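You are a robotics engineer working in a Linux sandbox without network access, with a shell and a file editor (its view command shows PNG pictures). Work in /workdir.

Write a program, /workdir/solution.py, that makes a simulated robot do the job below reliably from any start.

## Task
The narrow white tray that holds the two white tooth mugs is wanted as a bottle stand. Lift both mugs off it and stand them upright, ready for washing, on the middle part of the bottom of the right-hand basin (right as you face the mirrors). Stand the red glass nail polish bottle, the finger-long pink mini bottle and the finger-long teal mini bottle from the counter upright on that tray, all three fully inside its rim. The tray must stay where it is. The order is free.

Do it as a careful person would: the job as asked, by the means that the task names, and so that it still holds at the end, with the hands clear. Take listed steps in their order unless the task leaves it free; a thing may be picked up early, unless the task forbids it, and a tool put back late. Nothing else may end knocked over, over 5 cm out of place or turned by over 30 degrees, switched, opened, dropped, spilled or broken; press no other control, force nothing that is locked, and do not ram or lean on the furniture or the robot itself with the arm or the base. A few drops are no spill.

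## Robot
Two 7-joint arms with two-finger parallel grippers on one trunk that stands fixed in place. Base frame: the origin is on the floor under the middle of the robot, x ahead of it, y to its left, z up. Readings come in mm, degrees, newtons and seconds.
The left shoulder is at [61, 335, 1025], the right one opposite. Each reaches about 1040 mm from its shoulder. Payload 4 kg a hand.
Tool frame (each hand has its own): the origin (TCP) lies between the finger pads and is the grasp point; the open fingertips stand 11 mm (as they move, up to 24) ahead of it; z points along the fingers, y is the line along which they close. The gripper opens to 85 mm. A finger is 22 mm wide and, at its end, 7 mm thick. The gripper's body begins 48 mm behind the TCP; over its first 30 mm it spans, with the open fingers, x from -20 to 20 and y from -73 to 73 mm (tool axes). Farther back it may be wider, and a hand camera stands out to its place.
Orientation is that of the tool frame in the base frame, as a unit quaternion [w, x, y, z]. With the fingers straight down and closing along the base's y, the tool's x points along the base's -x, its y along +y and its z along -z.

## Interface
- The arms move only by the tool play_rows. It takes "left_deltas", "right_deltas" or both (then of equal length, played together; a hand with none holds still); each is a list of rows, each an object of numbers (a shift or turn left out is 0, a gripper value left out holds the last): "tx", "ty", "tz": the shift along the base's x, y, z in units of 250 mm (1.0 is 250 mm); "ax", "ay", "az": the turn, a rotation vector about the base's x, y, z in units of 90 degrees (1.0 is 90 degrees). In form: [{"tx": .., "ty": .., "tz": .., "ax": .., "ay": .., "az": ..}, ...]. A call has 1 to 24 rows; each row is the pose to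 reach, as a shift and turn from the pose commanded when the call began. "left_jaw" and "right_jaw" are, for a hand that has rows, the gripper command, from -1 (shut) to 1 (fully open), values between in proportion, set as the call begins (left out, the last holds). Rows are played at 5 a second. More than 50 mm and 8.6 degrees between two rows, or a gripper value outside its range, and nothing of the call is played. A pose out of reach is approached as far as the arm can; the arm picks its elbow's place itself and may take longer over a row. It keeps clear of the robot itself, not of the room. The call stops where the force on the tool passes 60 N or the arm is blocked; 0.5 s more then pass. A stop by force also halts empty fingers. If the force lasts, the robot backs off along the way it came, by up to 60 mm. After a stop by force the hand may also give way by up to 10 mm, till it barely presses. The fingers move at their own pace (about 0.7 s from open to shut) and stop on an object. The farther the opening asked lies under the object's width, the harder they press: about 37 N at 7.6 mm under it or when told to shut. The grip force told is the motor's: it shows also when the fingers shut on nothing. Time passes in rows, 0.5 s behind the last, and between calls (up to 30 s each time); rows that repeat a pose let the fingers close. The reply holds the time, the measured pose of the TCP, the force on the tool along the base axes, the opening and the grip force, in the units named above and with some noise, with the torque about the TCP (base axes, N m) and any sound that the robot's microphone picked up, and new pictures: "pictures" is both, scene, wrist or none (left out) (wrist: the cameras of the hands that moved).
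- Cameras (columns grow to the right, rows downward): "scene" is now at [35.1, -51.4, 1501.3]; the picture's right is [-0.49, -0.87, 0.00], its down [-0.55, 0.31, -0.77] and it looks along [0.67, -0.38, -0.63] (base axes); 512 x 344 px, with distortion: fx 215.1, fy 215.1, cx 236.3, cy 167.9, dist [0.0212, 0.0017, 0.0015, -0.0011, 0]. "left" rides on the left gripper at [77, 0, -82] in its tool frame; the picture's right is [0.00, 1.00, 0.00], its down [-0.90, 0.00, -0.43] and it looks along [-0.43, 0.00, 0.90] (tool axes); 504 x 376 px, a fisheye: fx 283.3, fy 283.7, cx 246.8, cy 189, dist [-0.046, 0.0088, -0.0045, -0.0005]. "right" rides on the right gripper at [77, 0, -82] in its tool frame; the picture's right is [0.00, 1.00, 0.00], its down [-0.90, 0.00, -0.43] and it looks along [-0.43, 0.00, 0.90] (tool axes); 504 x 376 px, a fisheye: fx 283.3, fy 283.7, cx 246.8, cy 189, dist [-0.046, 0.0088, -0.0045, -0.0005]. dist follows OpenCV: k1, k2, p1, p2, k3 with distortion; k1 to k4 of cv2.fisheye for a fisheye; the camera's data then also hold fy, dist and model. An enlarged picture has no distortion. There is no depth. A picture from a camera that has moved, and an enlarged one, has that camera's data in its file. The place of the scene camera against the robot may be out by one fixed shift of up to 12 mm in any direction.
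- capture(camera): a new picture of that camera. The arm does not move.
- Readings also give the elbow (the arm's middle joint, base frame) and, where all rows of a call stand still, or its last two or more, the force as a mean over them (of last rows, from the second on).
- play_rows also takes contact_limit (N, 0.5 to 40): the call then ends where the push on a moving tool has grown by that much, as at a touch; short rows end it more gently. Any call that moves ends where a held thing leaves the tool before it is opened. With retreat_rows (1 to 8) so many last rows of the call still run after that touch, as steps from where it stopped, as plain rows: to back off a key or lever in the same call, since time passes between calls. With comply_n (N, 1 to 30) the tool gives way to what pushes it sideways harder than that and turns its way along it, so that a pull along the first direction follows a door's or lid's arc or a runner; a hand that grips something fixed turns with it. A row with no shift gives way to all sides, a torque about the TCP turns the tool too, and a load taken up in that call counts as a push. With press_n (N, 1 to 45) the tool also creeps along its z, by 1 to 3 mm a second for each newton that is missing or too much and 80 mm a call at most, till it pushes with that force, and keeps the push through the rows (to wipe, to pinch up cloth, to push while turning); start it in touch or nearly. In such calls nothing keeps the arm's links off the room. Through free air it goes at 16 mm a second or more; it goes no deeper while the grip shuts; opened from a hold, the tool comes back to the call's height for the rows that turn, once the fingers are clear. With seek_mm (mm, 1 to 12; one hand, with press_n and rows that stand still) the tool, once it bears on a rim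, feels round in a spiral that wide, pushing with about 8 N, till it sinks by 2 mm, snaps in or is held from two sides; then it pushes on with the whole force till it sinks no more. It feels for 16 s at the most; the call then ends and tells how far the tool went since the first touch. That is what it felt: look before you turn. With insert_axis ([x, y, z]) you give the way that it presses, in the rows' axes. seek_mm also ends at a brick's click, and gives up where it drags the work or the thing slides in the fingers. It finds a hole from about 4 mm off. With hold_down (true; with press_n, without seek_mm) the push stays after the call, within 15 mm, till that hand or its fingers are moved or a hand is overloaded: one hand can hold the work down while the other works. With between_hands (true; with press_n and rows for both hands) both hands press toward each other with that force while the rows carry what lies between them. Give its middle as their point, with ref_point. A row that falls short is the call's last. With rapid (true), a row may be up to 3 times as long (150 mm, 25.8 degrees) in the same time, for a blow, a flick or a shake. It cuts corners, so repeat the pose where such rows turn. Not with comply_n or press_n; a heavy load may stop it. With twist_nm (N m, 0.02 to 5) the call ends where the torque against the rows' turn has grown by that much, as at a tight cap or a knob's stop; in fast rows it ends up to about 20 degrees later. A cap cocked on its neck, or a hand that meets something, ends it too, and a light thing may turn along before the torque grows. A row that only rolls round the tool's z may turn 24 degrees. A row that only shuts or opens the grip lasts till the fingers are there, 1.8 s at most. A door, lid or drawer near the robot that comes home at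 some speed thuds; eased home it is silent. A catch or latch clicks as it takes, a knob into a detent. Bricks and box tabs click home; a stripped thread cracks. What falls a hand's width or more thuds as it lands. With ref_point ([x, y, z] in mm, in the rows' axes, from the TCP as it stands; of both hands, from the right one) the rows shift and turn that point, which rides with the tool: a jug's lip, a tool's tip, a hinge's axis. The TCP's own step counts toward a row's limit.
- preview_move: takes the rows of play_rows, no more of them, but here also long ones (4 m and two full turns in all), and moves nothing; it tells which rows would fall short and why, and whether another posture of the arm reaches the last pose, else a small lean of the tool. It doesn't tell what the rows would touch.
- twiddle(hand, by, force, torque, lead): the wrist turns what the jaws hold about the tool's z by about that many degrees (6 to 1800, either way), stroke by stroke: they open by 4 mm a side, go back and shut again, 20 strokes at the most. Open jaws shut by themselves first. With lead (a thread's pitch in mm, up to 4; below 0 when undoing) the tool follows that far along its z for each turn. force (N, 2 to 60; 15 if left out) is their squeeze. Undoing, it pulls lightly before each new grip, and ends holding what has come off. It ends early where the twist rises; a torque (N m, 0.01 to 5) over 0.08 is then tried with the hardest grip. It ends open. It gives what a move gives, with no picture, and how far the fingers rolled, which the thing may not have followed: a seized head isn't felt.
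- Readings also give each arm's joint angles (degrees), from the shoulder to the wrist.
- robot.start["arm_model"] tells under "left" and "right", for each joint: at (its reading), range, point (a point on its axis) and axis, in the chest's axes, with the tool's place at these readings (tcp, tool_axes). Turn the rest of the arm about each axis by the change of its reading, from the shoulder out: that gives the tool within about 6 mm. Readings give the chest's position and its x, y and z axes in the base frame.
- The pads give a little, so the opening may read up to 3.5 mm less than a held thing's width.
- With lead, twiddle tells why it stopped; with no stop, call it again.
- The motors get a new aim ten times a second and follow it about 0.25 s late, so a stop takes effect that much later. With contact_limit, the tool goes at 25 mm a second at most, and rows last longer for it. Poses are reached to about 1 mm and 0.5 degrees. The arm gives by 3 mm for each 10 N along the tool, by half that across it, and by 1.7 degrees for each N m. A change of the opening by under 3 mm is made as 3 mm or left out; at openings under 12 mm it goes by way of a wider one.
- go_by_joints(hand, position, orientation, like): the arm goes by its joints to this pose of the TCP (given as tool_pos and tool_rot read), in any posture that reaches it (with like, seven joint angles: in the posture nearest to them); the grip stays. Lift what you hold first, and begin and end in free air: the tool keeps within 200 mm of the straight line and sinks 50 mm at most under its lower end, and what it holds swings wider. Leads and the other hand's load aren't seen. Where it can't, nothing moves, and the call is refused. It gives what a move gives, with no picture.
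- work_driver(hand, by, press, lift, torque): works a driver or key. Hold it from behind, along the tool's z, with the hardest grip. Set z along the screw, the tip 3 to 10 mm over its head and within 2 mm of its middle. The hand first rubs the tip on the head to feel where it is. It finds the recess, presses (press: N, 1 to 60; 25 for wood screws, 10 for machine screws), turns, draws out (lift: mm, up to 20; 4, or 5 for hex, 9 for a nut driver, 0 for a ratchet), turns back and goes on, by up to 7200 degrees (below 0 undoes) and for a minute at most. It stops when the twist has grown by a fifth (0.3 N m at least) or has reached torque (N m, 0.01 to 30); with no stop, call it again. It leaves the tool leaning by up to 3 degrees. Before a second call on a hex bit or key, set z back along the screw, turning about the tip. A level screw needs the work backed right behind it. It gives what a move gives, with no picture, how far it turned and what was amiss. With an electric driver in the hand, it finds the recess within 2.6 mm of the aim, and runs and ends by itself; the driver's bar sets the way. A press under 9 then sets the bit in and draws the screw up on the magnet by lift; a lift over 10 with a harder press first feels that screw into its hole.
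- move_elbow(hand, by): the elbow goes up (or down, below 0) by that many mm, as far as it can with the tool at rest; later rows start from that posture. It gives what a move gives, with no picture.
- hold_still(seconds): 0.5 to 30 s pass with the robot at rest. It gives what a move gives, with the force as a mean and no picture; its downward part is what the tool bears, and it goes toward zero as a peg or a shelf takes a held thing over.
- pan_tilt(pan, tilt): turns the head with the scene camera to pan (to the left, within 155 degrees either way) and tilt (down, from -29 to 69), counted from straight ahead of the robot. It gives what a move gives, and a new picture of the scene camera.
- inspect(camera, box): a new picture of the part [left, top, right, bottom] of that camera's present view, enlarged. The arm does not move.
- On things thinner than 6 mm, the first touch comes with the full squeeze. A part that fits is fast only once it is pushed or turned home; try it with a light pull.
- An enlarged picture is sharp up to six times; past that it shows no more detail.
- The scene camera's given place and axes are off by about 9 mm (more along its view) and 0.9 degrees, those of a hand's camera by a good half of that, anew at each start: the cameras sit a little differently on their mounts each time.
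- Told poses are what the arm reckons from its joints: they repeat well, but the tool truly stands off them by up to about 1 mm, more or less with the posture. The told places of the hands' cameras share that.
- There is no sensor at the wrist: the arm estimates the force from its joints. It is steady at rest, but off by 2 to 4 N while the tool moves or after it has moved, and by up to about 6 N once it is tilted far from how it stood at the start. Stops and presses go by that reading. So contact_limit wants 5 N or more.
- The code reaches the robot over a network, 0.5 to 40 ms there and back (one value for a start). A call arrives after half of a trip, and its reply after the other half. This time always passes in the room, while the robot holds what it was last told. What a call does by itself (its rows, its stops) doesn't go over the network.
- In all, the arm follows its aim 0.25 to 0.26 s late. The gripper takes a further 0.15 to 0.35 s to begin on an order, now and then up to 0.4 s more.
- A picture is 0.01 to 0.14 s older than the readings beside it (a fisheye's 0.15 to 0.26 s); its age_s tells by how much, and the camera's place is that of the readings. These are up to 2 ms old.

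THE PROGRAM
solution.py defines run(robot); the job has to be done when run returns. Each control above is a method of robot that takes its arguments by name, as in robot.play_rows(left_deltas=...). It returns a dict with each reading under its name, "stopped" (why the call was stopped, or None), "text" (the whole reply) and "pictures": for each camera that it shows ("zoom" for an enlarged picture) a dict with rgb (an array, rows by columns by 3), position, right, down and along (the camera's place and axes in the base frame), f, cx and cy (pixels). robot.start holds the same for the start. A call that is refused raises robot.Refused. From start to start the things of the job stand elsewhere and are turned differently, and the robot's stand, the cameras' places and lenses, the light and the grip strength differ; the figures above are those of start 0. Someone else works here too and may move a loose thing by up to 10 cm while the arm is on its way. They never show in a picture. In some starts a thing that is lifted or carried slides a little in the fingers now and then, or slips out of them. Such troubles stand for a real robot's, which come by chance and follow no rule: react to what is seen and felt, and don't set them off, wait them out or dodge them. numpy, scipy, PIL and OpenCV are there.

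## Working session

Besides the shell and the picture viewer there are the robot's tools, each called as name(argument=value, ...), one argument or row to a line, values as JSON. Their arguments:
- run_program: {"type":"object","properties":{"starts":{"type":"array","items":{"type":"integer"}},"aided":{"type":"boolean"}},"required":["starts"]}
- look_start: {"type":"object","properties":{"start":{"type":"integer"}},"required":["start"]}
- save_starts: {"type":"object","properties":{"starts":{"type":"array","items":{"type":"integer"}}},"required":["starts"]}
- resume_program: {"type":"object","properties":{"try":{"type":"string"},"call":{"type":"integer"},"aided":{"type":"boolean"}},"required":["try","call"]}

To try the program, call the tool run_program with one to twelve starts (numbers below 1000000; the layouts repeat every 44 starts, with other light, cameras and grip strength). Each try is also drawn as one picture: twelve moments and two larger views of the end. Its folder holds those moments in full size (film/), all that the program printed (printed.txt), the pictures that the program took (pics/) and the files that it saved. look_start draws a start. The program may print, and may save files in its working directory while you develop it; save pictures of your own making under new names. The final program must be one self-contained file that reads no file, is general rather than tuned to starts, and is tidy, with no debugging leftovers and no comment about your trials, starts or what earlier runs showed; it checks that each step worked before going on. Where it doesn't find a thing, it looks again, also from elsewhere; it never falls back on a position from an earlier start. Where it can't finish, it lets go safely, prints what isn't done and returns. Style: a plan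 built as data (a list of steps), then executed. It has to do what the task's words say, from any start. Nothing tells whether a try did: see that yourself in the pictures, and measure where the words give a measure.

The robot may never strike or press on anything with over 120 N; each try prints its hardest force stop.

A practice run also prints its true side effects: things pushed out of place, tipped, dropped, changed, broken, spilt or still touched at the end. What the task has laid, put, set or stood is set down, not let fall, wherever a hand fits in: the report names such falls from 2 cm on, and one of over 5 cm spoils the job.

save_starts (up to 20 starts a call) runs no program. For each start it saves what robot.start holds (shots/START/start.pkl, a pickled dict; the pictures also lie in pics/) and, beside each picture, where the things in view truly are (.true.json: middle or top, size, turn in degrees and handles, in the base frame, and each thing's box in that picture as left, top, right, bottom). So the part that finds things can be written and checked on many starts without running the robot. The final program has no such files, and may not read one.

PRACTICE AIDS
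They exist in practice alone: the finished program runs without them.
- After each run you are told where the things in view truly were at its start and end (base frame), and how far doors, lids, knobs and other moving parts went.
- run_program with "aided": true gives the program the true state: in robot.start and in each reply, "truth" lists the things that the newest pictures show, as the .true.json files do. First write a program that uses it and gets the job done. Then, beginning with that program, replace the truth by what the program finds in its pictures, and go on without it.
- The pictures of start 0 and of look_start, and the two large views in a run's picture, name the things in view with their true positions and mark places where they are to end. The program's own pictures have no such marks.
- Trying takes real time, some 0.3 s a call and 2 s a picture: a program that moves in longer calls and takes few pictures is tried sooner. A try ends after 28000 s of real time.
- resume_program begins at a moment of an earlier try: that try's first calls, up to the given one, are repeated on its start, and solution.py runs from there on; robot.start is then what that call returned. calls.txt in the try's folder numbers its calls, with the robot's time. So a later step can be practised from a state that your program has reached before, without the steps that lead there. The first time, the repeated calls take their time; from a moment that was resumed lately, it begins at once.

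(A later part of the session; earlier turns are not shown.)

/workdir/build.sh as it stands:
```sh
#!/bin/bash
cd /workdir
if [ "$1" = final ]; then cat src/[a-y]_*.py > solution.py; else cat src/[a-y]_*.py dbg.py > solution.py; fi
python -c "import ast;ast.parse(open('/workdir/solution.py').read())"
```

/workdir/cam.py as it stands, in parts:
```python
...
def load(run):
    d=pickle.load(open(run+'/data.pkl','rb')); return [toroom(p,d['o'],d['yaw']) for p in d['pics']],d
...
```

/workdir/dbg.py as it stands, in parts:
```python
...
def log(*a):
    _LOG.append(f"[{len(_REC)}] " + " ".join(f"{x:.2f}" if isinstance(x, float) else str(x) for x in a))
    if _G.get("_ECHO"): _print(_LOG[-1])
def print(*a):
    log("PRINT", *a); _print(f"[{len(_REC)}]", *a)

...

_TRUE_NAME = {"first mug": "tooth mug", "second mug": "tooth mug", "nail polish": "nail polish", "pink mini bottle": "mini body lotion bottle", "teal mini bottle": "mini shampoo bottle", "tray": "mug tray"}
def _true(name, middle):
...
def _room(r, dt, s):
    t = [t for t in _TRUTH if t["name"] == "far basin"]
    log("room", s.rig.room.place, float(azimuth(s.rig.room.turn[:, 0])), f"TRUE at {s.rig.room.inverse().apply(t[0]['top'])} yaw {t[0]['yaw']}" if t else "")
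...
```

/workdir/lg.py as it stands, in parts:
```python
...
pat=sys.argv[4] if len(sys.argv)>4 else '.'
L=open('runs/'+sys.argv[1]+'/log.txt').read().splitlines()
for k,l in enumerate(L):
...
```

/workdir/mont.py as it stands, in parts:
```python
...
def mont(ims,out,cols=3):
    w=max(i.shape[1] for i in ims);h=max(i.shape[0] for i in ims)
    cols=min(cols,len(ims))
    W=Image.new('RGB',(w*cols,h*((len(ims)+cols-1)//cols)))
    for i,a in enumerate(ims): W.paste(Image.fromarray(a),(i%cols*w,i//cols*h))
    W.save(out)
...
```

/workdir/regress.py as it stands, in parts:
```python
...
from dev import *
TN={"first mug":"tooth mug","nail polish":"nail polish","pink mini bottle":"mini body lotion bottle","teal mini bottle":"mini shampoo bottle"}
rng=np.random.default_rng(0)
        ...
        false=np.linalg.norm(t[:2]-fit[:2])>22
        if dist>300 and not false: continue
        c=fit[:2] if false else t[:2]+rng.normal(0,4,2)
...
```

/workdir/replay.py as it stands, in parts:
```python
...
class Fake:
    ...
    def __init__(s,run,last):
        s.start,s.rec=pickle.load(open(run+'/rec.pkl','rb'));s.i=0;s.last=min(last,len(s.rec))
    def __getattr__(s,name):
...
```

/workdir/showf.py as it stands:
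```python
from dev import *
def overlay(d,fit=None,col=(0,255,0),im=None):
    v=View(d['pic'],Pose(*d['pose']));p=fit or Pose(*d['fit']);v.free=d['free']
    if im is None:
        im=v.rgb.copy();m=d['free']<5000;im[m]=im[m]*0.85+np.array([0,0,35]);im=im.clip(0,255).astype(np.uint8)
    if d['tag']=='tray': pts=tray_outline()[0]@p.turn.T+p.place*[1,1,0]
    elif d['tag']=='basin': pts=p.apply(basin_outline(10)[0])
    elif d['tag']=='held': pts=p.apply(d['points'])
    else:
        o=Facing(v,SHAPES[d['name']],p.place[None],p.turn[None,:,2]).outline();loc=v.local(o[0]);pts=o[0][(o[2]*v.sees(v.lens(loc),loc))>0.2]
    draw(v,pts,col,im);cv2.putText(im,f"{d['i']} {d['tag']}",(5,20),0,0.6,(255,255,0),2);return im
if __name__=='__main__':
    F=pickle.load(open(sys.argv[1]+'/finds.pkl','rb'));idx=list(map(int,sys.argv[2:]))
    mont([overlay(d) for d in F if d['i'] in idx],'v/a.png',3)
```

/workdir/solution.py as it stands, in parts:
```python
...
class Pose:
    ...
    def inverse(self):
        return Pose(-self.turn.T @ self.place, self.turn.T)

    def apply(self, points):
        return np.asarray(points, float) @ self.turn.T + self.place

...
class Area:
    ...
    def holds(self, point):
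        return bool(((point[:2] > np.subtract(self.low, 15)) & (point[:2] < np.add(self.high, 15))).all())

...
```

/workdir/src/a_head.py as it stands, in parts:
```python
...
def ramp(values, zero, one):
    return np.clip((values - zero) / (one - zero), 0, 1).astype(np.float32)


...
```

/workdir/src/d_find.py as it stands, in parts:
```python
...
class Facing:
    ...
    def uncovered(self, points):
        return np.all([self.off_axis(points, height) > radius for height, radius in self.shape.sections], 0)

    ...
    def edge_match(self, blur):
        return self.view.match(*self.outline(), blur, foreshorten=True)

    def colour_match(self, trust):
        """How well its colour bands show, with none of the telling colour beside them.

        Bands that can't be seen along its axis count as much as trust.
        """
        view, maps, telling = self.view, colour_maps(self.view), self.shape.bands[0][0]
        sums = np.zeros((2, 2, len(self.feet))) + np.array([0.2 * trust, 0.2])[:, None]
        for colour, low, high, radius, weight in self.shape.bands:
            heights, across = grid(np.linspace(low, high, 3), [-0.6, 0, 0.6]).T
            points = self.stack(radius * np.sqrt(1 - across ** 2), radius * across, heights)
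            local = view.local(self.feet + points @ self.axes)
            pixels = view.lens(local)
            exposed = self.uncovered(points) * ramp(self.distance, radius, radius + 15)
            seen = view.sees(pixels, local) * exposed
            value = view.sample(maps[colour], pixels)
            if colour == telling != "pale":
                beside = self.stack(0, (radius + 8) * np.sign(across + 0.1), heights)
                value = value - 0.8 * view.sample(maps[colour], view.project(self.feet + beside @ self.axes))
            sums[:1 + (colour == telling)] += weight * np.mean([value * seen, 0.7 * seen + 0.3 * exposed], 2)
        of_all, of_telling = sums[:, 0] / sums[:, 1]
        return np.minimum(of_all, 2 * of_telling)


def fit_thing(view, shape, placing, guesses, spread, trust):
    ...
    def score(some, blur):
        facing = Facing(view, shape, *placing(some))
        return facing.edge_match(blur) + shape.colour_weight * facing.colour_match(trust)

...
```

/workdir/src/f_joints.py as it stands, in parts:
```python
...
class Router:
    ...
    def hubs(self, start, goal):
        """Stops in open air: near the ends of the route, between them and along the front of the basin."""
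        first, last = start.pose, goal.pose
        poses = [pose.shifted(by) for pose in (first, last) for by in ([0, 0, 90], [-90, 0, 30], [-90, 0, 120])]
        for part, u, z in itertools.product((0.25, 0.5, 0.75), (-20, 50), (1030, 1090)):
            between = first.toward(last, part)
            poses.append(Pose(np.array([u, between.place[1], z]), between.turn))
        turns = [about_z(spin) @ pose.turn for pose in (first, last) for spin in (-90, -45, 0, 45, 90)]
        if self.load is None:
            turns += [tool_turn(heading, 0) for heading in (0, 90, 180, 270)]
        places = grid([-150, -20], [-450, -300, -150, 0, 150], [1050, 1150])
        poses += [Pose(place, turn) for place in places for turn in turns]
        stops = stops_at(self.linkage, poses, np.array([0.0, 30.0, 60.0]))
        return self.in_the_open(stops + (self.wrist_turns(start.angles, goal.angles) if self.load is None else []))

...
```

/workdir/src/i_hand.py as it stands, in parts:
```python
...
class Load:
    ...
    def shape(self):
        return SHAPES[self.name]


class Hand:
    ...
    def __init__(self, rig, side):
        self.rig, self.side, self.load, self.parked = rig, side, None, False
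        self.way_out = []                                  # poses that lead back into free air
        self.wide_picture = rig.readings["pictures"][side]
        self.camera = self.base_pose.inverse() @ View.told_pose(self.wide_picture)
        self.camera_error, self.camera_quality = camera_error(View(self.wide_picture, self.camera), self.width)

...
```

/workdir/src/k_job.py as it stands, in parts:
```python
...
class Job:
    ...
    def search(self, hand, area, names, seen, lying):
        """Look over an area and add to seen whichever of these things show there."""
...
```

```bash
cd /workdir && export OMP_NUM_THREADS=1 OPENBLAS_NUM_THREADS=1 && python - <<'E'
def sub(f,a,b,n=1):
    s=open(f).read(); assert s.count(a)>=1,(f,a); open(f,'w').write(s.replace(a,b) if n==0 else s.replace(a,b,n))
sub('src/f_joints.py','np.array([0.0, 30.0, 60.0])','np.array([-20.0, 0.0, 30.0, 60.0])')
sub('src/d_find.py','exposed = self.uncovered(points) * ramp(self.distance, radius, radius + 15)','exposed = self.uncovered(points) * ramp((self.distance - radius) / (np.abs(self.eye_height) + 1), 0.08, 0.3)')
sub('src/d_find.py','facing.edge_match(blur) + shape.colour_weight * facing.colour_match(trust)','facing.edge_match(blur) + (1 - trust) * shape.colour_weight * facing.colour_match(trust)')
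E
cat > summ.py <<'E'
"""python summ.py RUNPREFIX: end margins and events, from the logged truth"""
import sys,glob,pickle,re
import numpy as np
N={'nail polish':18.5,'mini body lotion bottle':15,'mini shampoo bottle':15}
def margin(tray,p,r):
    a=np.radians(tray['yaw']+90);d=np.subtract(p[:2],tray['centre'][:2]);l=np.abs([d[0]*np.cos(a)+d[1]*np.sin(a),-d[0]*np.sin(a)+d[1]*np.cos(a)])-[45,9]
    return 27-np.linalg.norm(np.maximum(l,0))-min(l.max(),0)-r
for run in sorted(glob.glob('runs/'+sys.argv[1]+'*'),key=lambda s:int(s.split('start')[1].split('_')[0])):
    start,rec=pickle.load(open(run+'/rec.pkl','rb'));last={};mugs=[];ev=[];held=0
    for i,(n,k,r) in enumerate([(0,0,start)]+rec):
        if isinstance(r,str) or 'truth' not in r or not r.get('pictures'): continue
        T=r['truth'];T=T['things'] if isinstance(T,dict) else T
        m=[t for t in T if t['name']=='tooth mug']
        if len(m)==2: mugs=m
        for t in T:
            if t['name'] in N or t['name']=='mug tray':
                if 'centre' not in t: continue
                o=last.get(t['name'])
                if o and abs(o['centre'][2]-t['centre'][2])<30 and t['foot_top_z'][0]<815 and o['foot_top_z'][0]<815 or (o and t['name']=='mug tray'):
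                    d=np.linalg.norm(np.subtract(o['centre'],t['centre']))
                    if d>3.5: ev.append(f"{i}:{t['name'][-12:]} moved {d:.0f}")
                last[t['name']]=t
            if t['name']=='far basin': basin=t
    a=np.radians(basin['yaw']-180);R=np.array([[np.cos(a),np.sin(a)],[-np.sin(a),np.cos(a)]])
    L=open(run+'/log.txt').read()
    print(run[5:],'margins',[round(margin(last['mug tray'],last[n]['centre'],N[n])) if last[n]['tilt']<3 else 'TILT' for n in N],'mugs',[(R@np.subtract(m['centre'][:2],basin['top'][:2])).round().astype(int).tolist() for m in mugs],ev,
          'slides',[(a,b) for a,b,c in [(l.split(']')[0][1:],re.search(r'TRUE shift \[(.*?)\]',l),l) for l in L.splitlines() if '] held' in l] if b and np.abs(np.array(b[1].split(),float)).max()>4 for b in [b[1]]][:3])
E
python summ.py 016; sed -i 's/if dist>300 and not false: continue/if dist>300 or false: continue/' regress.py; python regress.py runs/015_start0 runs/015_start1 runs/016_start4 runs/016_start5
```

```text
016_start1 margins [8, 7, 20] mugs [[-30, -54], [23, -112]] [] slides []
016_start2 margins [10, 20, 7] mugs [[-31, -43], [25, -106]] [] slides []
016_start3 margins [0, 11, 12] mugs [[-20, -47], [36, -108]] [] slides [('174', '-9.3  0.4  9.4'), ('178', '-9.3  0.2  9. '), ('182', '-8.6 -0.3  9.4')]
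016_start4 margins [3, 12, 7] mugs [[-23, -44], [33, -108]] [] slides [('203', '-1.1  0.4  4.4'), ('207', '-0.9  0.4  4.1'), ('211', '-1.1 -0.1  4.2')]
016_start5 margins [2, 10, 9] mugs [[-32, -44], [25, -109]] [] slides [('239', '-3.4 -0.2 -5.2'), ('243', '-4.5 -0.2 -5.4'), ('247', '-3.6 -0.5 -5.4')]
016_start6 margins [7, 9, 19] mugs [[34, -108], [-23, -46]] [] slides []
015_start0 118 pink m true d286 off144 err3.8 e0.60 c0.99 s1.76 (was e0.60 c1.00) [245. 112. 929.]
015_start0 420 teal m true d300 off177 err4.4 e0.65 c0.95 s1.81 (was e0.65 c0.96) [201. 108. 929.]
016_start4 30 first  true d243 off46 err2.4 e0.25 c0.60 s0.70 (was e0.25 c0.91) [209. 193. 929.]
016_start4 54 first  true d214 off71 err2.1 e0.37 c0.91 s1.04 (was e0.37 c0.93) [210. 197. 929.]
016_start4 120 pink m true d273 off121 err3.5 e0.63 c0.92 s1.76 (was e0.63 c0.93) [  57. -479.  813.]
016_start4 151 pink m true d296 off183 err3.5 e0.63 c0.99 s1.80 (was e0.63 c0.99) [225. 222. 929.]
016_start4 156 nail p true d283 off122 err3.8 e0.63 c0.62 s1.52 (was e0.63 c0.63) [  76. -415.  813.]
016_start4 195 teal m true d221 off39 err1.8 e0.58 c0.26 s0.86 (was e0.34 c0.57) [   1. -331.  813.]
016_start4 219 teal m true d284 off12 err1.6 e0.45 c0.60 s1.21 (was e0.45 c0.60) [ -9.  68. 827.]
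016_start4 224 teal m true d293 off73 err1.3 e0.69 c0.28 s0.95 (was e0.69 c0.27) [-10.  65. 827.]
016_start4 227 teal m true d215 off70 err1.4 e0.58 c0.37 s1.24 (was e0.56 c0.39) [-10.  65. 827.]
016_start4 250 teal m true d266 off141 err2.4 e0.31 c0.38 s0.81 (was e0.31 c0.39) [213. 276. 929.]
016_start4 261 teal m true d289 off216 err1.6 e0.40 c0.74 s1.24 (was e0.40 c0.74) [213. 279. 929.]
016_start5 53 first  true d288 off68 err1.7 e0.35 c0.80 s0.97 (was e0.35 c0.92) [222. 175. 929.]
016_start5 56 first  true d231 off44 err1.1 e0.31 c0.60 s0.85 (was e0.31 c0.87) [223. 175. 929.]
016_start5 88 pink m true d278 off15 err0.8 e0.46 c0.60 s1.23 (was e0.45 c0.67) [ -61. -320.  813.]
016_start5 184 teal m true d214 off74 err1.1 e0.52 c0.49 s1.24 (was e0.52 c0.49) [ 155. -368.  813.]
016_start5 228 nail p true d289 off60 err2.0 e0.50 c0.54 s1.24 (was e0.25 c0.88) [ -30. -395.  813.]
```

```bash
cd /workdir && export OMP_NUM_THREADS=1 OPENBLAS_NUM_THREADS=1 && g(){ grep -E "^\[($2)\]" runs/016_start$1/log.txt | sed 's/  */ /g' | cut -c1-190; echo; }; g 3 '15[6-9]|1[67].|18.|19[0-2]'; g 5 '22.|23.|24.|25[0-5]'; g 4 '19.|20[0-8]'; g 4 '15[3-9]|1[67].|18[0-5]'; (python replay.py runs/016_start3)
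```

```text
[158] stand nail polish [255.4 128.1 929. ] e0.56 c0.30 s1.00 ERR [2.1 0.1 0. ] tilt0
[158] stand pink mini bottle [198.8 136.1 929. ] e0.68 c0.98 s1.88 ERR [1.6 0.3 0. ] tilt0
[158] tray [204.5 127.2 929. ] 11.83 0.62 ERR [5.2 1.4 0. ] tilt0 yaw -0.4
[158] route right 2.3s None
[160] TAKE teal mini bottle right sur0 t30o h-10 c0.4 at[ 91.2 -451.8 868. ] empty[-32, 6, 56, -64, 11, 113] loaded[0, 0, 60, -44, 8, 138]
[161] opening 45.00 -> 45.20 F [ 1. -0.6 -1.1] [ 26.9 -440.6 980.4]
[163] stand teal mini bottle [ 92.4 -451.7 813. ] e0.38 c0.50 s1.01 ERR [0.9 1. 0. ] tilt0
[166] stand teal mini bottle [ 92.4 -451.8 813. ] e0.51 c0.60 s1.30 ERR [0.8 0.9 0. ] tilt0
[168] opening 0.00 -> 29.60 F [-0.3 0.2 -1.2] [ 92.1 -451.8 867.8]
[170] imprint 369 TRUE shift [-0.7 -0.1 -0.4] tilt 0
[174] held teal mini bottle n369 shift [-8.2 0. 9.6] swivel 5.3 q0.30 q0 0.18 w29.1 TRUE shift [-9.3 0.4 9.4] tilt 5 (est 5.2)
[178] held teal mini bottle n369 shift [-0.4 0. -0.8] swivel 0.8 q0.27 q0 0.19 w29.1 TRUE shift [-9.3 0.2 9. ] tilt 1 (est 4.4)
[182] held teal mini bottle n369 shift [-1.4 0. -3.9] swivel -11.4 q0.23 q0 0.14 w29.1 TRUE shift [-8.6 -0.3 9.4] tilt 1 (est 16.7)
[182] LEAVE teal mini bottle [160.3 108.8 929. ] right sur0 t25o h32 c3.5 at[163.6 110.8 995.9] empty[-45, -28, 38, -135, -28, 58] loaded[0, 0, 22, -122, 26, 72]
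[184] STOPPED play_rows stopped in row 12 (right hand): the force on the tool changed by as much as was asked; the commanded pose now 
[185] glide stopped in row 12 (right [-0.1 -0.7 7.1] F [ 1.1 -3.5 -0.9] [ 2. 54. -40. 44. 30. 65. 4.]
[186] opening 40.50 -> 41.20 F [ 1.2 -3.3 -1.2] [163.6 110.1 996. ]
[190] stand teal mini bottle [159.3 108.1 929. ] e0.62 c0.64 s1.51 ERR [-0. 0.5 0. ] tilt0

[220] stand nail polish [ -27.4 -395.5 813. ] e0.41 c0.70 s1.23 ERR [ 0.3 -1.3 0. ] tilt0
[223] stand nail polish [ -22. -398. 813.] e0.21 c0.92 s1.08 ERR [ 5.7 -3.8 0. ] tilt0
[225] TAKE nail polish left sur0 t54o h-30 c2.7 at[ -22. -398. 878.] empty[-23, 13, 59, -46, 27, 118] loaded[0, 0, 60, 0, 0, 130]
[226] opening 32.00 -> 32.00 F [ 0. 0.2 -0.5] [ -68.5 -371.7 995.1]
[228] stand nail polish [ -26.1 -396.3 813. ] e0.25 c0.88 s1.11 ERR [ 1.7 -2.1 0. ] tilt0
[231] stand nail polish [ -22.6 -398.3 813. ] e0.20 c0.91 s1.06 ERR [ 5.1 -4.1 0. ] tilt0
[233] opening 0.00 -> 13.70 F [ 2. -0.2 -0.8] [ -22.3 -398.8 877.6]
[235] imprint 383 TRUE shift [-3.6 -0.4 -4.9] tilt 1
[239] held nail polish n383 shift [-0.3 0. 0.4] swivel 0.0 q0.41 q0 0.39 w13.7 TRUE shift [-3.4 -0.2 -5.2] tilt 1 (est 0.2)
[243] held nail polish n383 shift [-0.3 0. 0.1] swivel 0.0 q0.33 q0 0.32 w13.7 TRUE shift [-4.5 -0.2 -5.4] tilt 1 (est 0.1)
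[247] held nail polish n383 shift [-0.1 0. -0.1] swivel 0.1 q0.33 q0 0.31 w13.7 TRUE shift [-3.6 -0.5 -5.4] tilt 1 (est 0.2)
[247] LEAVE nail polish [205.8 141.5 929. ] left sur0 t54o h-15 c10.8 at[206.2 141.3 993.6] empty[-51, 14, 38, -102, 27, 76] loaded[0, 0, 60, -70, 19, 113]
[249] STOPPED play_rows stopped in row 12 (left hand): the force on the tool changed by as much as was asked; the commanded pose now l
[250] glide stopped in row 12 (left h [-0.3 0.3 7.2] F [ 0.8 -0.1 1.5] [ -7. 53. -45. 71. 83. 26. -57.]
[251] opening 26.60 -> 27.40 F [0.6 0. 1.4] [205.9 141.7 993.9]
[255] stand nail polish [197.8 143.7 929. ] e0.53 c0.63 s1.36 ERR [-1.1 -0.6 0. ] tilt0

[190] opening 45.00 -> 44.70 F [ 1.9 -0.6 -1.6] [ -86.3 -348.3 951.2]
[192] stand teal mini bottle [ 0.9 -330.1 813. ] e0.65 c0.59 s1.53 ERR [1. 1.9 0. ] tilt0
[195] stand teal mini bottle [ 0.7 -332.6 813. ] e0.34 c0.57 s1.01 ERR [ 0.9 -0.6 0. ] tilt0
[197] opening 0.00 -> 29.70 F [ 2.1 0. -1.2] [ 0.8 -332.8 867.7]
[199] imprint 344 TRUE shift [ 0.5 -0. 0.1] tilt 0
[203] held teal mini bottle n344 shift [-0.6 0. 2.8] swivel -1.5 q0.45 q0 0.22 w29.1 TRUE shift [-1.1 0.4 4.4] tilt 0 (est 1.4)
[207] held teal mini bottle n344 shift [-0.2 0. 1.4] swivel -1.9 q0.45 q0 0.23 w29.1 TRUE shift [-0.9 0.4 4.1] tilt 1 (est 0.6)

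[153] TAKE nail polish right sur0 t54o h50 c0.7 at[ 77.5 -416.4 878. ] empty[-34, -40, 38, -68, -81, 76] loaded[0, 0, 60, 0, 0, 130]
[154] opening 32.00 -> 32.10 F [ 2.2 -1.3 -1. ] [ 10.2 -497.1 954.8]
[156] stand nail polish [ 76.3 -414.5 813. ] e0.63 c0.63 s1.52 ERR [3.2 2.2 0. ] tilt0
[159] stand nail polish [ 75.8 -415.1 813. ] e0.58 c0.58 s1.40 ERR [2.7 1.5 0. ] tilt0
[161] opening 0.00 -> 14.10 F [ 0.9 -0.4 -1. ] [ 75.9 -415.5 877.6]
[163] imprint 338 TRUE shift [-2.2 -0.6 -3.1] tilt 2
[167] held nail polish n338 shift [ 0.5 0. -0.4] swivel 0.1 q0.44 q0 0.43 w14.1 TRUE shift [-1.8 0.2 -2.9] tilt 2 (est 0.1)
[171] held nail polish n338 shift [-0.2 0. -1. ] swivel 2.8 q0.31 q0 0.21 w13.5 TRUE shift [-2.3 0.3 -3. ] tilt 3 (est 2.7)
[175] held nail polish n338 shift [-1.8 0. -0.3] swivel 4.9 q0.24 q0 0.12 w13.2 TRUE shift [-3.7 1.1 -3.3] tilt 2 (est 2.1)
[175] LEAVE nail polish [202.1 181.3 929. ] right sur0 t54o h62 c10.1 at[201.9 181. 993.6] empty[-25, -46, 38, -115, -46, 58] loaded[0, 0, 22, -111, -57, 60]
[177] STOPPED play_rows stopped in row 12 (right hand): the force on the tool changed by as much as was asked; the commanded pose now 
[178] glide stopped in row 12 (right [-0.2 -0.4 8.5] F [1.3 1. 0.8] [ 9. 68. -17. 21. -27. 59. 60.]
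[179] opening 26.60 -> 26.40 F [1.4 1.1 0.4] [202.9 182.7 994.6]
[183] stand nail polish [202.7 179.7 929. ] e0.66 c0.65 s1.59 ERR [2.2 1.5 0. ] tilt0

65 finds
```

```bash
cd /workdir && export OMP_NUM_THREADS=1 OPENBLAS_NUM_THREADS=1 && python - <<'E'
import pickle
from showf import *
F4=pickle.load(open('runs/016_start4/finds.pkl','rb'));F3=pickle.load(open('runs/016_start3/finds.pkl','rb'))
mont([overlay(d) for d in F3 if d['i'] in (170,174,178,182)]+[overlay(d) for d in F4 if d['i'] in (163,175)],'v/a.png',3)
E
```

```text
(no output)
```

View /workdir/v/a.png

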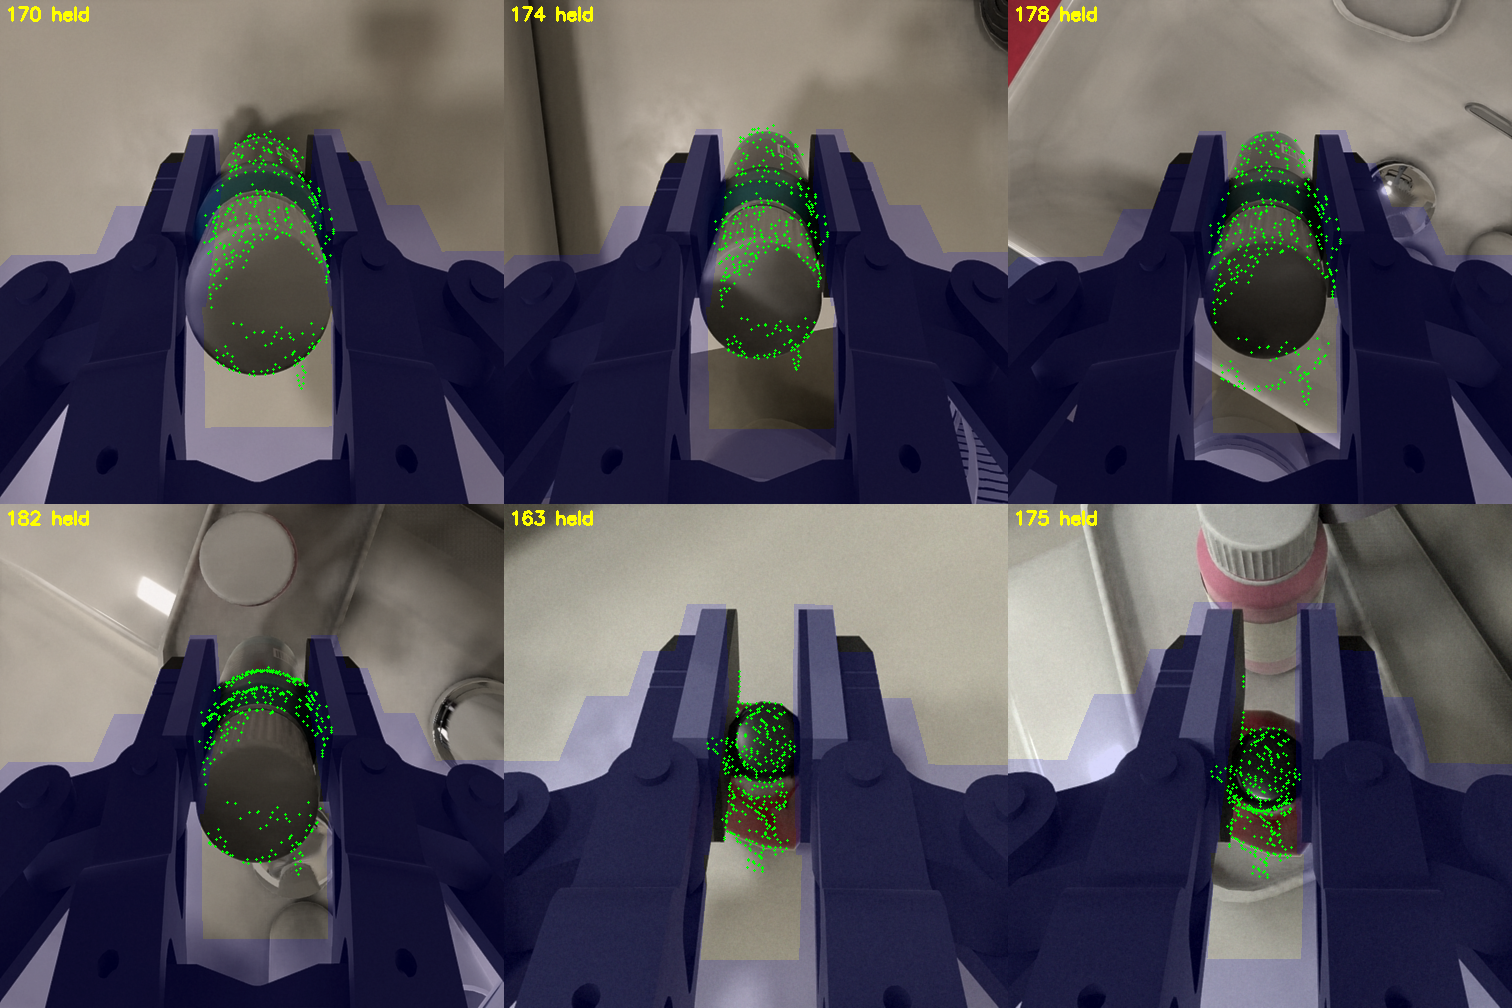

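```bash
cd /workdir && export OMP_NUM_THREADS=1 OPENBLAS_NUM_THREADS=1 && cat > holds.py <<'E'
"""python holds.py RUN...: replay; dump finds.pkl and holds.pkl (in-hand pictures with truth)"""
import sys,types,pickle,os,numpy as np
from replay import Fake,End
for run in sys.argv[1:]:
    if os.path.exists(run+'/holds.pkl'): continue
    m=types.ModuleType('sol');sys.modules['sol']=m;G=m.__dict__
    exec(compile(open(run+'/solution.py').read(),'sol','exec'),G);G['_ECHO']=True;G['_print']=lambda *a:None
    H=[];old=G['Hand'].look_at_load
    def look(s):
        v=old(s);L=s.load;half=G['UP']*L.shape.height/2
        if L.imprint is None: H.append(dict(run=run[5:],name=L.name,held=(L.grip.held.place,L.grip.held.turn),sur=L.grip.surcharge,views=[]))
        p,t=G['_true'](L.name,(s.pose@L.grip.held).apply(half))
        H[-1]['views'].append(dict(i=len(G['_REC']),pic=v.picture,pose=(v.pose.place,v.pose.turn),free=v.free.astype(np.float16),tool=(s.pose.place,s.pose.turn),width=s.width,true=None if t is None else s.pose.inverse().apply(p),t=t,room=G['_JOB'].rig.room.turn))
        return v
    G['Hand'].look_at_load=look
    try: G['run'](Fake(run,10**6))
    except End: pass
    pickle.dump(H,open(run+'/holds.pkl','wb'));out=[]
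    for i,tag,pic,pose,free,f,truth,room in G['_DRAW']:
        d=dict(i=i,tag=tag,pic=pic,pose=(pose.place,pose.turn),free=free,truth=truth,room=(room.place,room.turn))
        if tag=='held': d.update(name=tag,points=f[0],fit=(f[1].place,f[1].turn))
        elif hasattr(f,'shape'): d.update(name=G['_name'](f.shape),fit=(f.pose.place,f.pose.turn),e=f.edges,c=f.colours)
        else: d.update(name=tag,fit=(f.place,f.turn))
        out.append(d)
    pickle.dump(out,open(run+'/finds.pkl','wb'))
E
(python holds.py runs/016_start{1,2,3} runs/015_start1 & python holds.py runs/016_start{4,5,6}; wait); python - <<'E'
import pickle
H=pickle.load(open('runs/016_start3/holds.pkl','rb'))
for v in H[-1]['views']: print(v['t'])
E
./build.sh
```

```text
{'name': 'mini shampoo bottle', 'centre': [708.0, -668.0, 859.0], 'size': [30.0, 30.0, 92.0], 'yaw': -94.0, 'tilt': 0, 'foot_top_z': [813.0, 905.0]}
{'name': 'mini shampoo bottle', 'centre': [662.0, -660.0, 985.0], 'size': [30.0, 30.0, 92.0], 'yaw': -90.0, 'tilt': 5, 'foot_top_z': [938.0, 1033.0]}
{'name': 'mini shampoo bottle', 'centre': [656.0, -82.0, 1047.0], 'size': [30.0, 30.0, 92.0], 'yaw': -49.0, 'tilt': 1, 'foot_top_z': [1001.0, 1093.0]}
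{'name': 'mini shampoo bottle', 'centre': [778.0, -108.0, 997.0], 'size': [30.0, 30.0, 92.0], 'yaw': -49.0, 'tilt': 1, 'foot_top_z': [951.0, 1043.0]}
```

run_program(
  starts=[7,8,9,10,11,12,13,14],
  aided=true,
)

```text
start 7: the program ran to its end; ended at 375 s after 209 calls; force stops 0; side effects: none; picture: runs/017_start7/film.png
truly, at the start (base frame, mm): tooth mug middle [848.0, 1.0, 967.0], turned 10.0 degrees; far basin top [662.0, -165.0, 827.0], turned -180.0 degrees; tooth mug middle [859.0, -65.0, 967.0], turned 10.0 degrees; nail polish middle [607.0, -567.0, 848.0], turned -121.0 degrees; mug tray middle [854.0, -33.0, 931.0], turned 10.0 degrees; mini body lotion bottle middle [756.0, -688.0, 859.0], turned 126.0 degrees; mug tray top [854.0, -33.0, 929.0], turned 10.0 degrees; mini shampoo bottle middle [795.0, -558.0, 859.0], turned 42.0 degrees; near basin pop-up plug middle [700.0, 525.0, 843.0], slid to -9.0 (shut -9.0, open 3.0)
truly, at the end (base frame, mm): tooth mug middle [683.0, -280.0, 864.0], turned -73.0 degrees; far basin top [662.0, -165.0, 827.0], turned -180.0 degrees; tooth mug middle [627.0, -216.0, 864.0], turned -59.0 degrees; nail polish middle [864.0, -31.0, 964.0], turned -150.0 degrees; mug tray middle [854.0, -33.0, 931.0], turned 10.0 degrees; mini body lotion bottle middle [851.0, -79.0, 975.0], turned -171.0 degrees; mug tray top [854.0, -33.0, 929.0], turned 10.0 degrees; mini shampoo bottle middle [839.0, 18.0, 975.0], turned 64.0 degrees
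truly, parts that move: near basin pop-up plug slides from -9 (shut) to 3 (open) mm: -9 at the start, -9 to -9 on the way, -9 at the end; far tap lever turns from 0 (shut) to 25 (open) degrees: -0 at the start, -0 to -0 on the way, -0 at the end; far basin pop-up plug slides from -9 (shut) to 3 (open) mm: -9 at the start, -9 to -9 on the way, -9 at the end; hair dryer button slides from 0 (shut) to 2 (open) mm: -0 at the start, -0 to -0 on the way, -0 at the end; mirror door turns from 0 (shut) to 100 (open) degrees: 0 at the start, 0 to 0 on the way, 0 at the end
[209] Everything is in place.
calls 209 real 328s

start 8: the program ran to its end; ended at 371 s after 206 calls; force stops 0; side effects: none; picture: runs/017_start8/film.png
truly, at the start (base frame, mm): tooth mug middle [809.0, -31.0, 967.0], turned 156.0 degrees; far basin top [612.0, -165.0, 827.0], turned 180.0 degrees; tooth mug middle [836.0, 30.0, 967.0], turned 156.0 degrees; nail polish middle [699.0, -696.0, 848.0], turned -111.0 degrees; mug tray middle [823.0, 1.0, 931.0], turned 156.0 degrees; mini body lotion bottle middle [750.0, -563.0, 859.0], turned -138.0 degrees; mug tray top [823.0, 1.0, 929.0], turned 156.0 degrees; mini shampoo bottle middle [676.0, -584.0, 859.0], turned 9.0 degrees; squeegee middle [853.0, -372.0, 1016.0], turned -172.0 degrees
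truly, at the end (base frame, mm): tooth mug middle [647.0, -270.0, 864.0], turned 156.0 degrees; far basin top [612.0, -165.0, 827.0], turned 180.0 degrees; tooth mug middle [590.0, -210.0, 864.0], turned 32.0 degrees; nail polish middle [809.0, -46.0, 964.0], turned 6.0 degrees; mug tray middle [823.0, 1.0, 931.0], turned 156.0 degrees; mini body lotion bottle middle [849.0, 39.0, 975.0], turned -102.0 degrees; mug tray top [823.0, 1.0, 929.0], turned 156.0 degrees; mini shampoo bottle middle [812.0, 2.0, 975.0], turned -4.0 degrees
truly, parts that move: far tap lever turns from 0 (shut) to 25 (open) degrees: -0 at the start, -0 to -0 on the way, -0 at the end; far basin pop-up plug slides from -9 (shut) to 3 (open) mm: -9 at the start, -9 to -9 on the way, -9 at the end; near basin pop-up plug slides from -9 (shut) to 3 (open) mm: -9 at the start, -9 to -9 on the way, -9 at the end; hair dryer button slides from 0 (shut) to 2 (open) mm: -0 at the start, -0 to -0 on the way, -0 at the end; mirror door turns from 0 (shut) to 100 (open) degrees: 0 at the start, 0 to 0 on the way, 0 at the end
[206] Everything is in place.
calls 206 real 365s

start 9: the program ran to its end; ended at 316 s after 185 calls; force stops 0; side effects: none; picture: runs/017_start9/film.png
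truly, at the start (base frame, mm): tooth mug middle [780.0, -10.0, 967.0], turned 75.0 degrees; far basin top [612.0, -165.0, 827.0], turned -180.0 degrees; tooth mug middle [845.0, -27.0, 967.0], turned 75.0 degrees; nail polish middle [611.0, -648.0, 848.0], turned 49.0 degrees; mug tray middle [814.0, -19.0, 931.0], turned 75.0 degrees; mini body lotion bottle middle [659.0, -514.0, 859.0], turned 15.0 degrees; mug tray top [814.0, -19.0, 929.0], turned 75.0 degrees; mini shampoo bottle middle [763.0, -513.0, 859.0], turned 15.0 degrees; near basin pop-up plug middle [650.0, 525.0, 843.0], slid to -9.0 (shut -9.0, open 3.0)
truly, at the end (base frame, mm): tooth mug middle [641.0, -272.0, 864.0], turned 35.0 degrees; far basin top [612.0, -165.0, 827.0], turned -180.0 degrees; tooth mug middle [585.0, -209.0, 864.0], turned -15.0 degrees; nail polish middle [611.0, -648.0, 848.0], turned 49.0 degrees; mug tray middle [814.0, -19.0, 931.0], turned 75.0 degrees; mini body lotion bottle middle [814.0, -22.0, 975.0], turned -10.0 degrees; mug tray top [814.0, -19.0, 929.0], turned 75.0 degrees; mini shampoo bottle middle [773.0, 2.0, 975.0], turned -50.0 degrees
truly, parts that move: near basin pop-up plug slides from -9 (shut) to 3 (open) mm: -9 at the start, -9 to -9 on the way, -9 at the end; far tap lever turns from 0 (shut) to 25 (open) degrees: -0 at the start, -0 to -0 on the way, -0 at the end; far basin pop-up plug slides from -9 (shut) to 3 (open) mm: -9 at the start, -9 to -9 on the way, -9 at the end; mirror door turns from 0 (shut) to 100 (open) degrees: 0 at the start, 0 to 0 on the way, 0 at the end; hair dryer button slides from 0 (shut) to 2 (open) mm: -0 at the start, -0 to -0 on the way, -0 at the end; near tap lever turns from 0 (shut) to 25 (open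) degrees: -0 at the start, -0 to -0 on the way, -0 at the end; hand soap pump slides from 0 (shut) to 13 (open) mm: -0 at the start, -0 to -0 on the way, -0 at the end
[185] Not in place: nail polish
calls 185 real 288s

start 10: the program ran to its end; ended at 203 s after 110 calls; force stops 0; side effects: mug tipped; mug was dropped, not set down; tooth mug was let fall 14 cm into its place; picture: runs/017_start10/film.png
truly, at the start (base frame, mm): tooth mug middle [847.0, 141.0, 967.0], turned 156.0 degrees; far basin top [662.0, -15.0, 827.0], turned 180.0 degrees; tooth mug middle [874.0, 202.0, 967.0], turned 156.0 degrees; nail polish middle [723.0, -400.0, 848.0], turned 78.0 degrees; mug tray middle [861.0, 173.0, 931.0], turned 156.0 degrees; mini body lotion bottle middle [810.0, -544.0, 859.0], turned 145.0 degrees; mug tray top [861.0, 173.0, 929.0], turned 156.0 degrees; mini shampoo bottle middle [688.0, -329.0, 859.0], turned -99.0 degrees; far basin pop-up plug middle [700.0, -15.0, 843.0], slid to -9.0 (shut -9.0, open 3.0); cleaning rag middle [652.0, 330.0, 825.0], its own corners [[740.0, 351.0, 816.0], [582.0, 348.0, 816.0], [584.0, 297.0, 816.0], [734.0, 311.0, 816.0]], 53% lying open; far tap lever middle [851.0, -20.0, 1051.0], turned to -0.0 degrees (shut 0.0, open 25.0)
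truly, at the end (base frame, mm): tooth mug middle [646.0, 41.0, 853.0], turned 117.0 degrees; far basin top [662.0, -15.0, 827.0], turned 180.0 degrees; tooth mug middle [689.0, -121.0, 864.0], turned 86.0 degrees; nail polish middle [723.0, -400.0, 848.0], turned 78.0 degrees; mug tray middle [861.0, 173.0, 931.0], turned 156.0 degrees; mini body lotion bottle middle [810.0, -544.0, 859.0], turned 145.0 degrees; mug tray top [861.0, 173.0, 929.0], turned 156.0 degrees; mini shampoo bottle middle [688.0, -329.0, 859.0], turned -99.0 degrees
truly, parts that move: far basin pop-up plug slides from -9 (shut) to 3 (open) mm: -9 at the start, -9 to -9 on the way, -9 at the end; far tap lever turns from 0 (shut) to 25 (open) degrees: -0 at the start, -0 to -0 on the way, -0 at the end; mirror door turns from 0 (shut) to 100 (open) degrees: 0 at the start, 0 to 0 on the way, 0 at the end; hair dryer button slides from 0 (shut) to 2 (open) mm: -0 at the start, -0 to -0 on the way, -0 at the end
[31] the first mug has slipped out of the fingers
[110] Not in place: first mug, nail polish, pink mini bottle, teal mini bottle
calls 110 real 225s

start 11: the program ran to its end; ended at 525 s after 295 calls; force stops 0; side effects: none; picture: runs/017_start11/film.png
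truly, at the start (base frame, mm): tooth mug middle [778.0, 171.0, 967.0], turned 80.0 degrees; far basin top [612.0, 35.0, 827.0], turned 180.0 degrees; tooth mug middle [844.0, 159.0, 967.0], turned 80.0 degrees; nail polish middle [687.0, -280.0, 848.0], turned 6.0 degrees; mug tray middle [812.0, 165.0, 931.0], turned 80.0 degrees; mini body lotion bottle middle [675.0, -406.0, 859.0], turned -126.0 degrees; mini shampoo bottle middle [613.0, -411.0, 859.0], turned -122.0 degrees; far basin pop-up plug middle [650.0, 35.0, 843.0], slid to -9.0 (shut -9.0, open 3.0); cleaning rag middle [602.0, 380.0, 825.0], its own corners [[690.0, 401.0, 816.0], [532.0, 398.0, 816.0], [534.0, 347.0, 816.0], [684.0, 361.0, 816.0]], 53% lying open; far tap lever middle [801.0, 30.0, 1051.0], turned to -0.0 degrees (shut 0.0, open 25.0)
truly, at the end (base frame, mm): tooth mug middle [640.0, -74.0, 864.0], turned 60.0 degrees; far basin top [612.0, 35.0, 827.0], turned 180.0 degrees; tooth mug middle [582.0, -11.0, 864.0], turned -14.0 degrees; nail polish middle [862.0, 149.0, 964.0], turned -64.0 degrees; mug tray middle [812.0, 165.0, 931.0], turned 80.0 degrees; mini body lotion bottle middle [812.0, 153.0, 975.0], turned 93.0 degrees; mug tray top [812.0, 165.0, 929.0], turned 80.0 degrees; mini shampoo bottle middle [772.0, 182.0, 975.0], turned -92.0 degrees; hair dryer button middle [626.0, -634.0, 868.0], slid to -0.0 (shut 0.0, open 2.0)
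truly, parts that move: far basin pop-up plug slides from -9 (shut) to 3 (open) mm: -9 at the start, -9 to -9 on the way, -9 at the end; far tap lever turns from 0 (shut) to 25 (open) degrees: -0 at the start, -0 to -0 on the way, -0 at the end; hair dryer button slides from 0 (shut) to 2 (open) mm: -0 at the start, -0 to -0 on the way, -0 at the end; mirror door turns from 0 (shut) to 100 (open) degrees: 0 at the start, 0 to 0 on the way, 0 at the end; near tap lever turns from 0 (shut) to 25 (open) degrees: -0 at the start, -0 to -0 on the way, -0 at the end; near basin pop-up plug slides from -9 (shut) to 3 (open) mm: -9 at the start, -9 to -9 on the way, -9 at the end
[175] the right hand fell short: it was held back by 9 mm
[295] Everything is in place.
calls 295 real 456s

start 12: the program ran to its end; ended at 354 s after 203 calls; force stops 0; side effects: none; picture: runs/017_start12/film.png
truly, at the start (base frame, mm): tooth mug middle [785.0, -48.0, 967.0], turned 57.0 degrees; far basin top [612.0, -165.0, 827.0], turned 180.0 degrees; tooth mug middle [841.0, -85.0, 967.0], turned 57.0 degrees; nail polish middle [698.0, -598.0, 848.0], turned 20.0 degrees; mug tray middle [814.0, -67.0, 931.0], turned 57.0 degrees; mini body lotion bottle middle [752.0, -693.0, 859.0], turned 91.0 degrees; mug tray top [814.0, -67.0, 929.0], turned 57.0 degrees; mini shampoo bottle middle [559.0, -533.0, 859.0], turned 114.0 degrees; near tap lever middle [801.0, 521.0, 1051.0], turned to -0.0 degrees (shut 0.0, open 25.0)
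truly, at the end (base frame, mm): tooth mug middle [632.0, -271.0, 864.0], turned 36.0 degrees; far basin top [612.0, -165.0, 827.0], turned 180.0 degrees; tooth mug middle [578.0, -211.0, 864.0], turned -9.0 degrees; nail polish middle [855.0, -96.0, 964.0], turned 56.0 degrees; mug tray middle [814.0, -67.0, 931.0], turned 57.0 degrees; mini body lotion bottle middle [812.0, -66.0, 975.0], turned 138.0 degrees; mug tray top [814.0, -67.0, 929.0], turned 57.0 degrees; mini shampoo bottle middle [777.0, -38.0, 975.0], turned 60.0 degrees
truly, parts that move: near tap lever turns from 0 (shut) to 25 (open) degrees: -0 at the start, -0 to -0 on the way, -0 at the end; far tap lever turns from 0 (shut) to 25 (open) degrees: -0 at the start, -0 to -0 on the way, -0 at the end; far basin pop-up plug slides from -9 (shut) to 3 (open) mm: -9 at the start, -9 to -9 on the way, -9 at the end; hair dryer button slides from 0 (shut) to 2 (open) mm: -0 at the start, -0 to -0 on the way, -0 at the end; near basin pop-up plug slides from -9 (shut) to 3 (open) mm: -9 at the start, -9 to -9 on the way, -9 at the end
[203] Everything is in place.
calls 203 real 325s

start 13: the program ran to its end; ended at 643 s after 310 calls; force stops 1, the hardest at 60 N; side effects: none; picture: runs/017_start13/film.png
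truly, at the start (base frame, mm): tooth mug middle [660.0, -537.0, 967.0], turned 135.0 degrees; far basin top [351.0, -514.0, 827.0], turned 135.0 degrees; tooth mug middle [707.0, -489.0, 967.0], turned 135.0 degrees; nail polish middle [185.0, -879.0, 848.0], turned 18.0 degrees; mug tray middle [684.0, -512.0, 931.0], turned 135.0 degrees; mini body lotion bottle middle [91.0, -835.0, 859.0], turned 16.0 degrees; mug tray top [684.0, -512.0, 929.0], turned 135.0 degrees; mini shampoo bottle middle [40.0, -865.0, 859.0], turned 20.0 degrees; far tap lever middle [482.0, -652.0, 1051.0], turned to -0.0 degrees (shut 0.0, open 25.0); far basin pop-up plug middle [378.0, -541.0, 843.0], slid to -9.0 (shut -9.0, open 3.0); hand towel middle [720.0, -496.0, 1220.0], its own corners [[770.0, -488.0, 982.0], [629.0, -553.0, 996.0], [807.0, -462.0, 1235.0], [674.0, -402.0, 1240.0]], 8% lying open; squeegee middle [376.0, -830.0, 1016.0], turned 143.0 degrees; cleaning rag middle [588.0, -263.0, 825.0], its own corners [[666.0, -310.0, 816.0], [551.0, -201.0, 816.0], [517.0, -238.0, 816.0], [633.0, -334.0, 816.0]], 53% lying open; mirror door middle [428.0, -687.0, 1552.0], turned to 0.0 degrees (shut 0.0, open 100.0)
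truly, at the end (base frame, mm): tooth mug middle [388.0, -468.0, 864.0], turned 15.0 degrees; far basin top [351.0, -514.0, 827.0], turned 135.0 degrees; tooth mug middle [299.0, -623.0, 864.0], turned 119.0 degrees; nail polish middle [658.0, -554.0, 964.0], turned 77.0 degrees; mug tray middle [685.0, -512.0, 931.0], turned 135.0 degrees; mini body lotion bottle middle [724.0, -486.0, 975.0], turned 6.0 degrees; mug tray top [685.0, -512.0, 929.0], turned 135.0 degrees; mini shampoo bottle middle [679.0, -508.0, 975.0], turned 40.0 degrees; squeegee middle [376.0, -830.0, 1016.0], turned 143.0 degrees; hair dryer button middle [-112.0, -997.0, 868.0], slid to -0.0 (shut 0.0, open 2.0)
truly, parts that move: far tap lever turns from 0 (shut) to 25 (open) degrees: -0 at the start, -0 to -0 on the way, -0 at the end; far basin pop-up plug slides from -9 (shut) to 3 (open) mm: -9 at the start, -9 to -9 on the way, -9 at the end; mirror door turns from 0 (shut) to 100 (open) degrees: 0 at the start, 0 to 0 on the way, -0 at the end; hair dryer button slides from 0 (shut) to 2 (open) mm: -0 at the start, -0 to -0 on the way, -0 at the end; near tap lever turns from 0 (shut) to 25 (open) degrees: -0 at the start, -0 to -0 on the way, -0 at the end; near basin pop-up plug slides from -9 (shut) to 3 (open) mm: -9 at the start, -9 to -9 on the way, -9 at the end
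[35] the right arm was stopped on its way: stopped (right hand): the force on the tool passed its limit at 60 N (the readings are from after the stop); the commanded pose is now the measured one
[71] the first mug isn't where it was expected
[90] the first mug isn't where it was expected
[310] Not in place: pink mini bottle
calls 310 real 669s

start 14: the program ran to its end; ended at 546 s after 289 calls; force stops 0; side effects: none; picture: runs/017_start14/film.png
truly, at the start (base frame, mm): tooth mug middle [841.0, -4.0, 967.0], turned -10.0 degrees; far basin top [612.0, -165.0, 827.0], turned -180.0 degrees; tooth mug middle [829.0, -69.0, 967.0], turned -10.0 degrees; nail polish middle [620.0, -484.0, 848.0], turned 175.0 degrees; mug tray middle [835.0, -38.0, 931.0], turned -10.0 degrees; mini body lotion bottle middle [761.0, -691.0, 859.0], turned -48.0 degrees; mug tray top [835.0, -38.0, 929.0], turned -10.0 degrees; mini shampoo bottle middle [618.0, -642.0, 859.0], turned -149.0 degrees; cleaning rag middle [602.0, 180.0, 825.0], its own corners [[690.0, 202.0, 816.0], [532.0, 198.0, 816.0], [534.0, 147.0, 816.0], [684.0, 161.0, 816.0]], 53% lying open; far basin pop-up plug middle [650.0, -165.0, 843.0], slid to -9.0 (shut -9.0, open 3.0); hand towel middle [859.0, 108.0, 1220.0], its own corners [[889.0, 150.0, 982.0], [838.0, 6.0, 996.0], [897.0, 194.0, 1235.0], [761.0, 142.0, 1239.0]], 8% lying open; far tap lever middle [801.0, -170.0, 1051.0], turned to -0.0 degrees (shut 0.0, open 25.0)
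truly, at the end (base frame, mm): tooth mug middle [590.0, -210.0, 864.0], turned -104.0 degrees; far basin top [612.0, -165.0, 827.0], turned -180.0 degrees; tooth mug middle [646.0, -272.0, 864.0], turned -41.0 degrees; nail polish middle [827.0, -36.0, 964.0], turned 74.0 degrees; mug tray middle [835.0, -38.0, 931.0], turned -10.0 degrees; mini body lotion bottle middle [852.0, 9.0, 975.0], turned 62.0 degrees; mug tray top [835.0, -38.0, 929.0], turned -10.0 degrees; mini shampoo bottle middle [839.0, -85.0, 975.0], turned 131.0 degrees
truly, parts that move: far basin pop-up plug slides from -9 (shut) to 3 (open) mm: -9 at the start, -9 to -9 on the way, -9 at the end; far tap lever turns from 0 (shut) to 25 (open) degrees: -0 at the start, -0 to -0 on the way, -0 at the end; hair dryer button slides from 0 (shut) to 2 (open) mm: -0 at the start, -0 to -0 on the way, -0 at the end; near tap lever turns from 0 (shut) to 25 (open) degrees: -0 at the start, -0 to -0 on the way, -0 at the end; near basin pop-up plug slides from -9 (shut) to 3 (open) mm: -9 at the start, -9 to -9 on the way, -9 at the end; mirror door turns from 0 (shut) to 100 (open) degrees: 0 at the start, 0 to 0 on the way, 0 at the end
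[156] the teal mini bottle met something 10 mm above its place
[161] the teal mini bottle can't be set down there as it is held
[181] the teal mini bottle isn't where it was expected
[289] Everything is in place.
calls 289 real 500s
```

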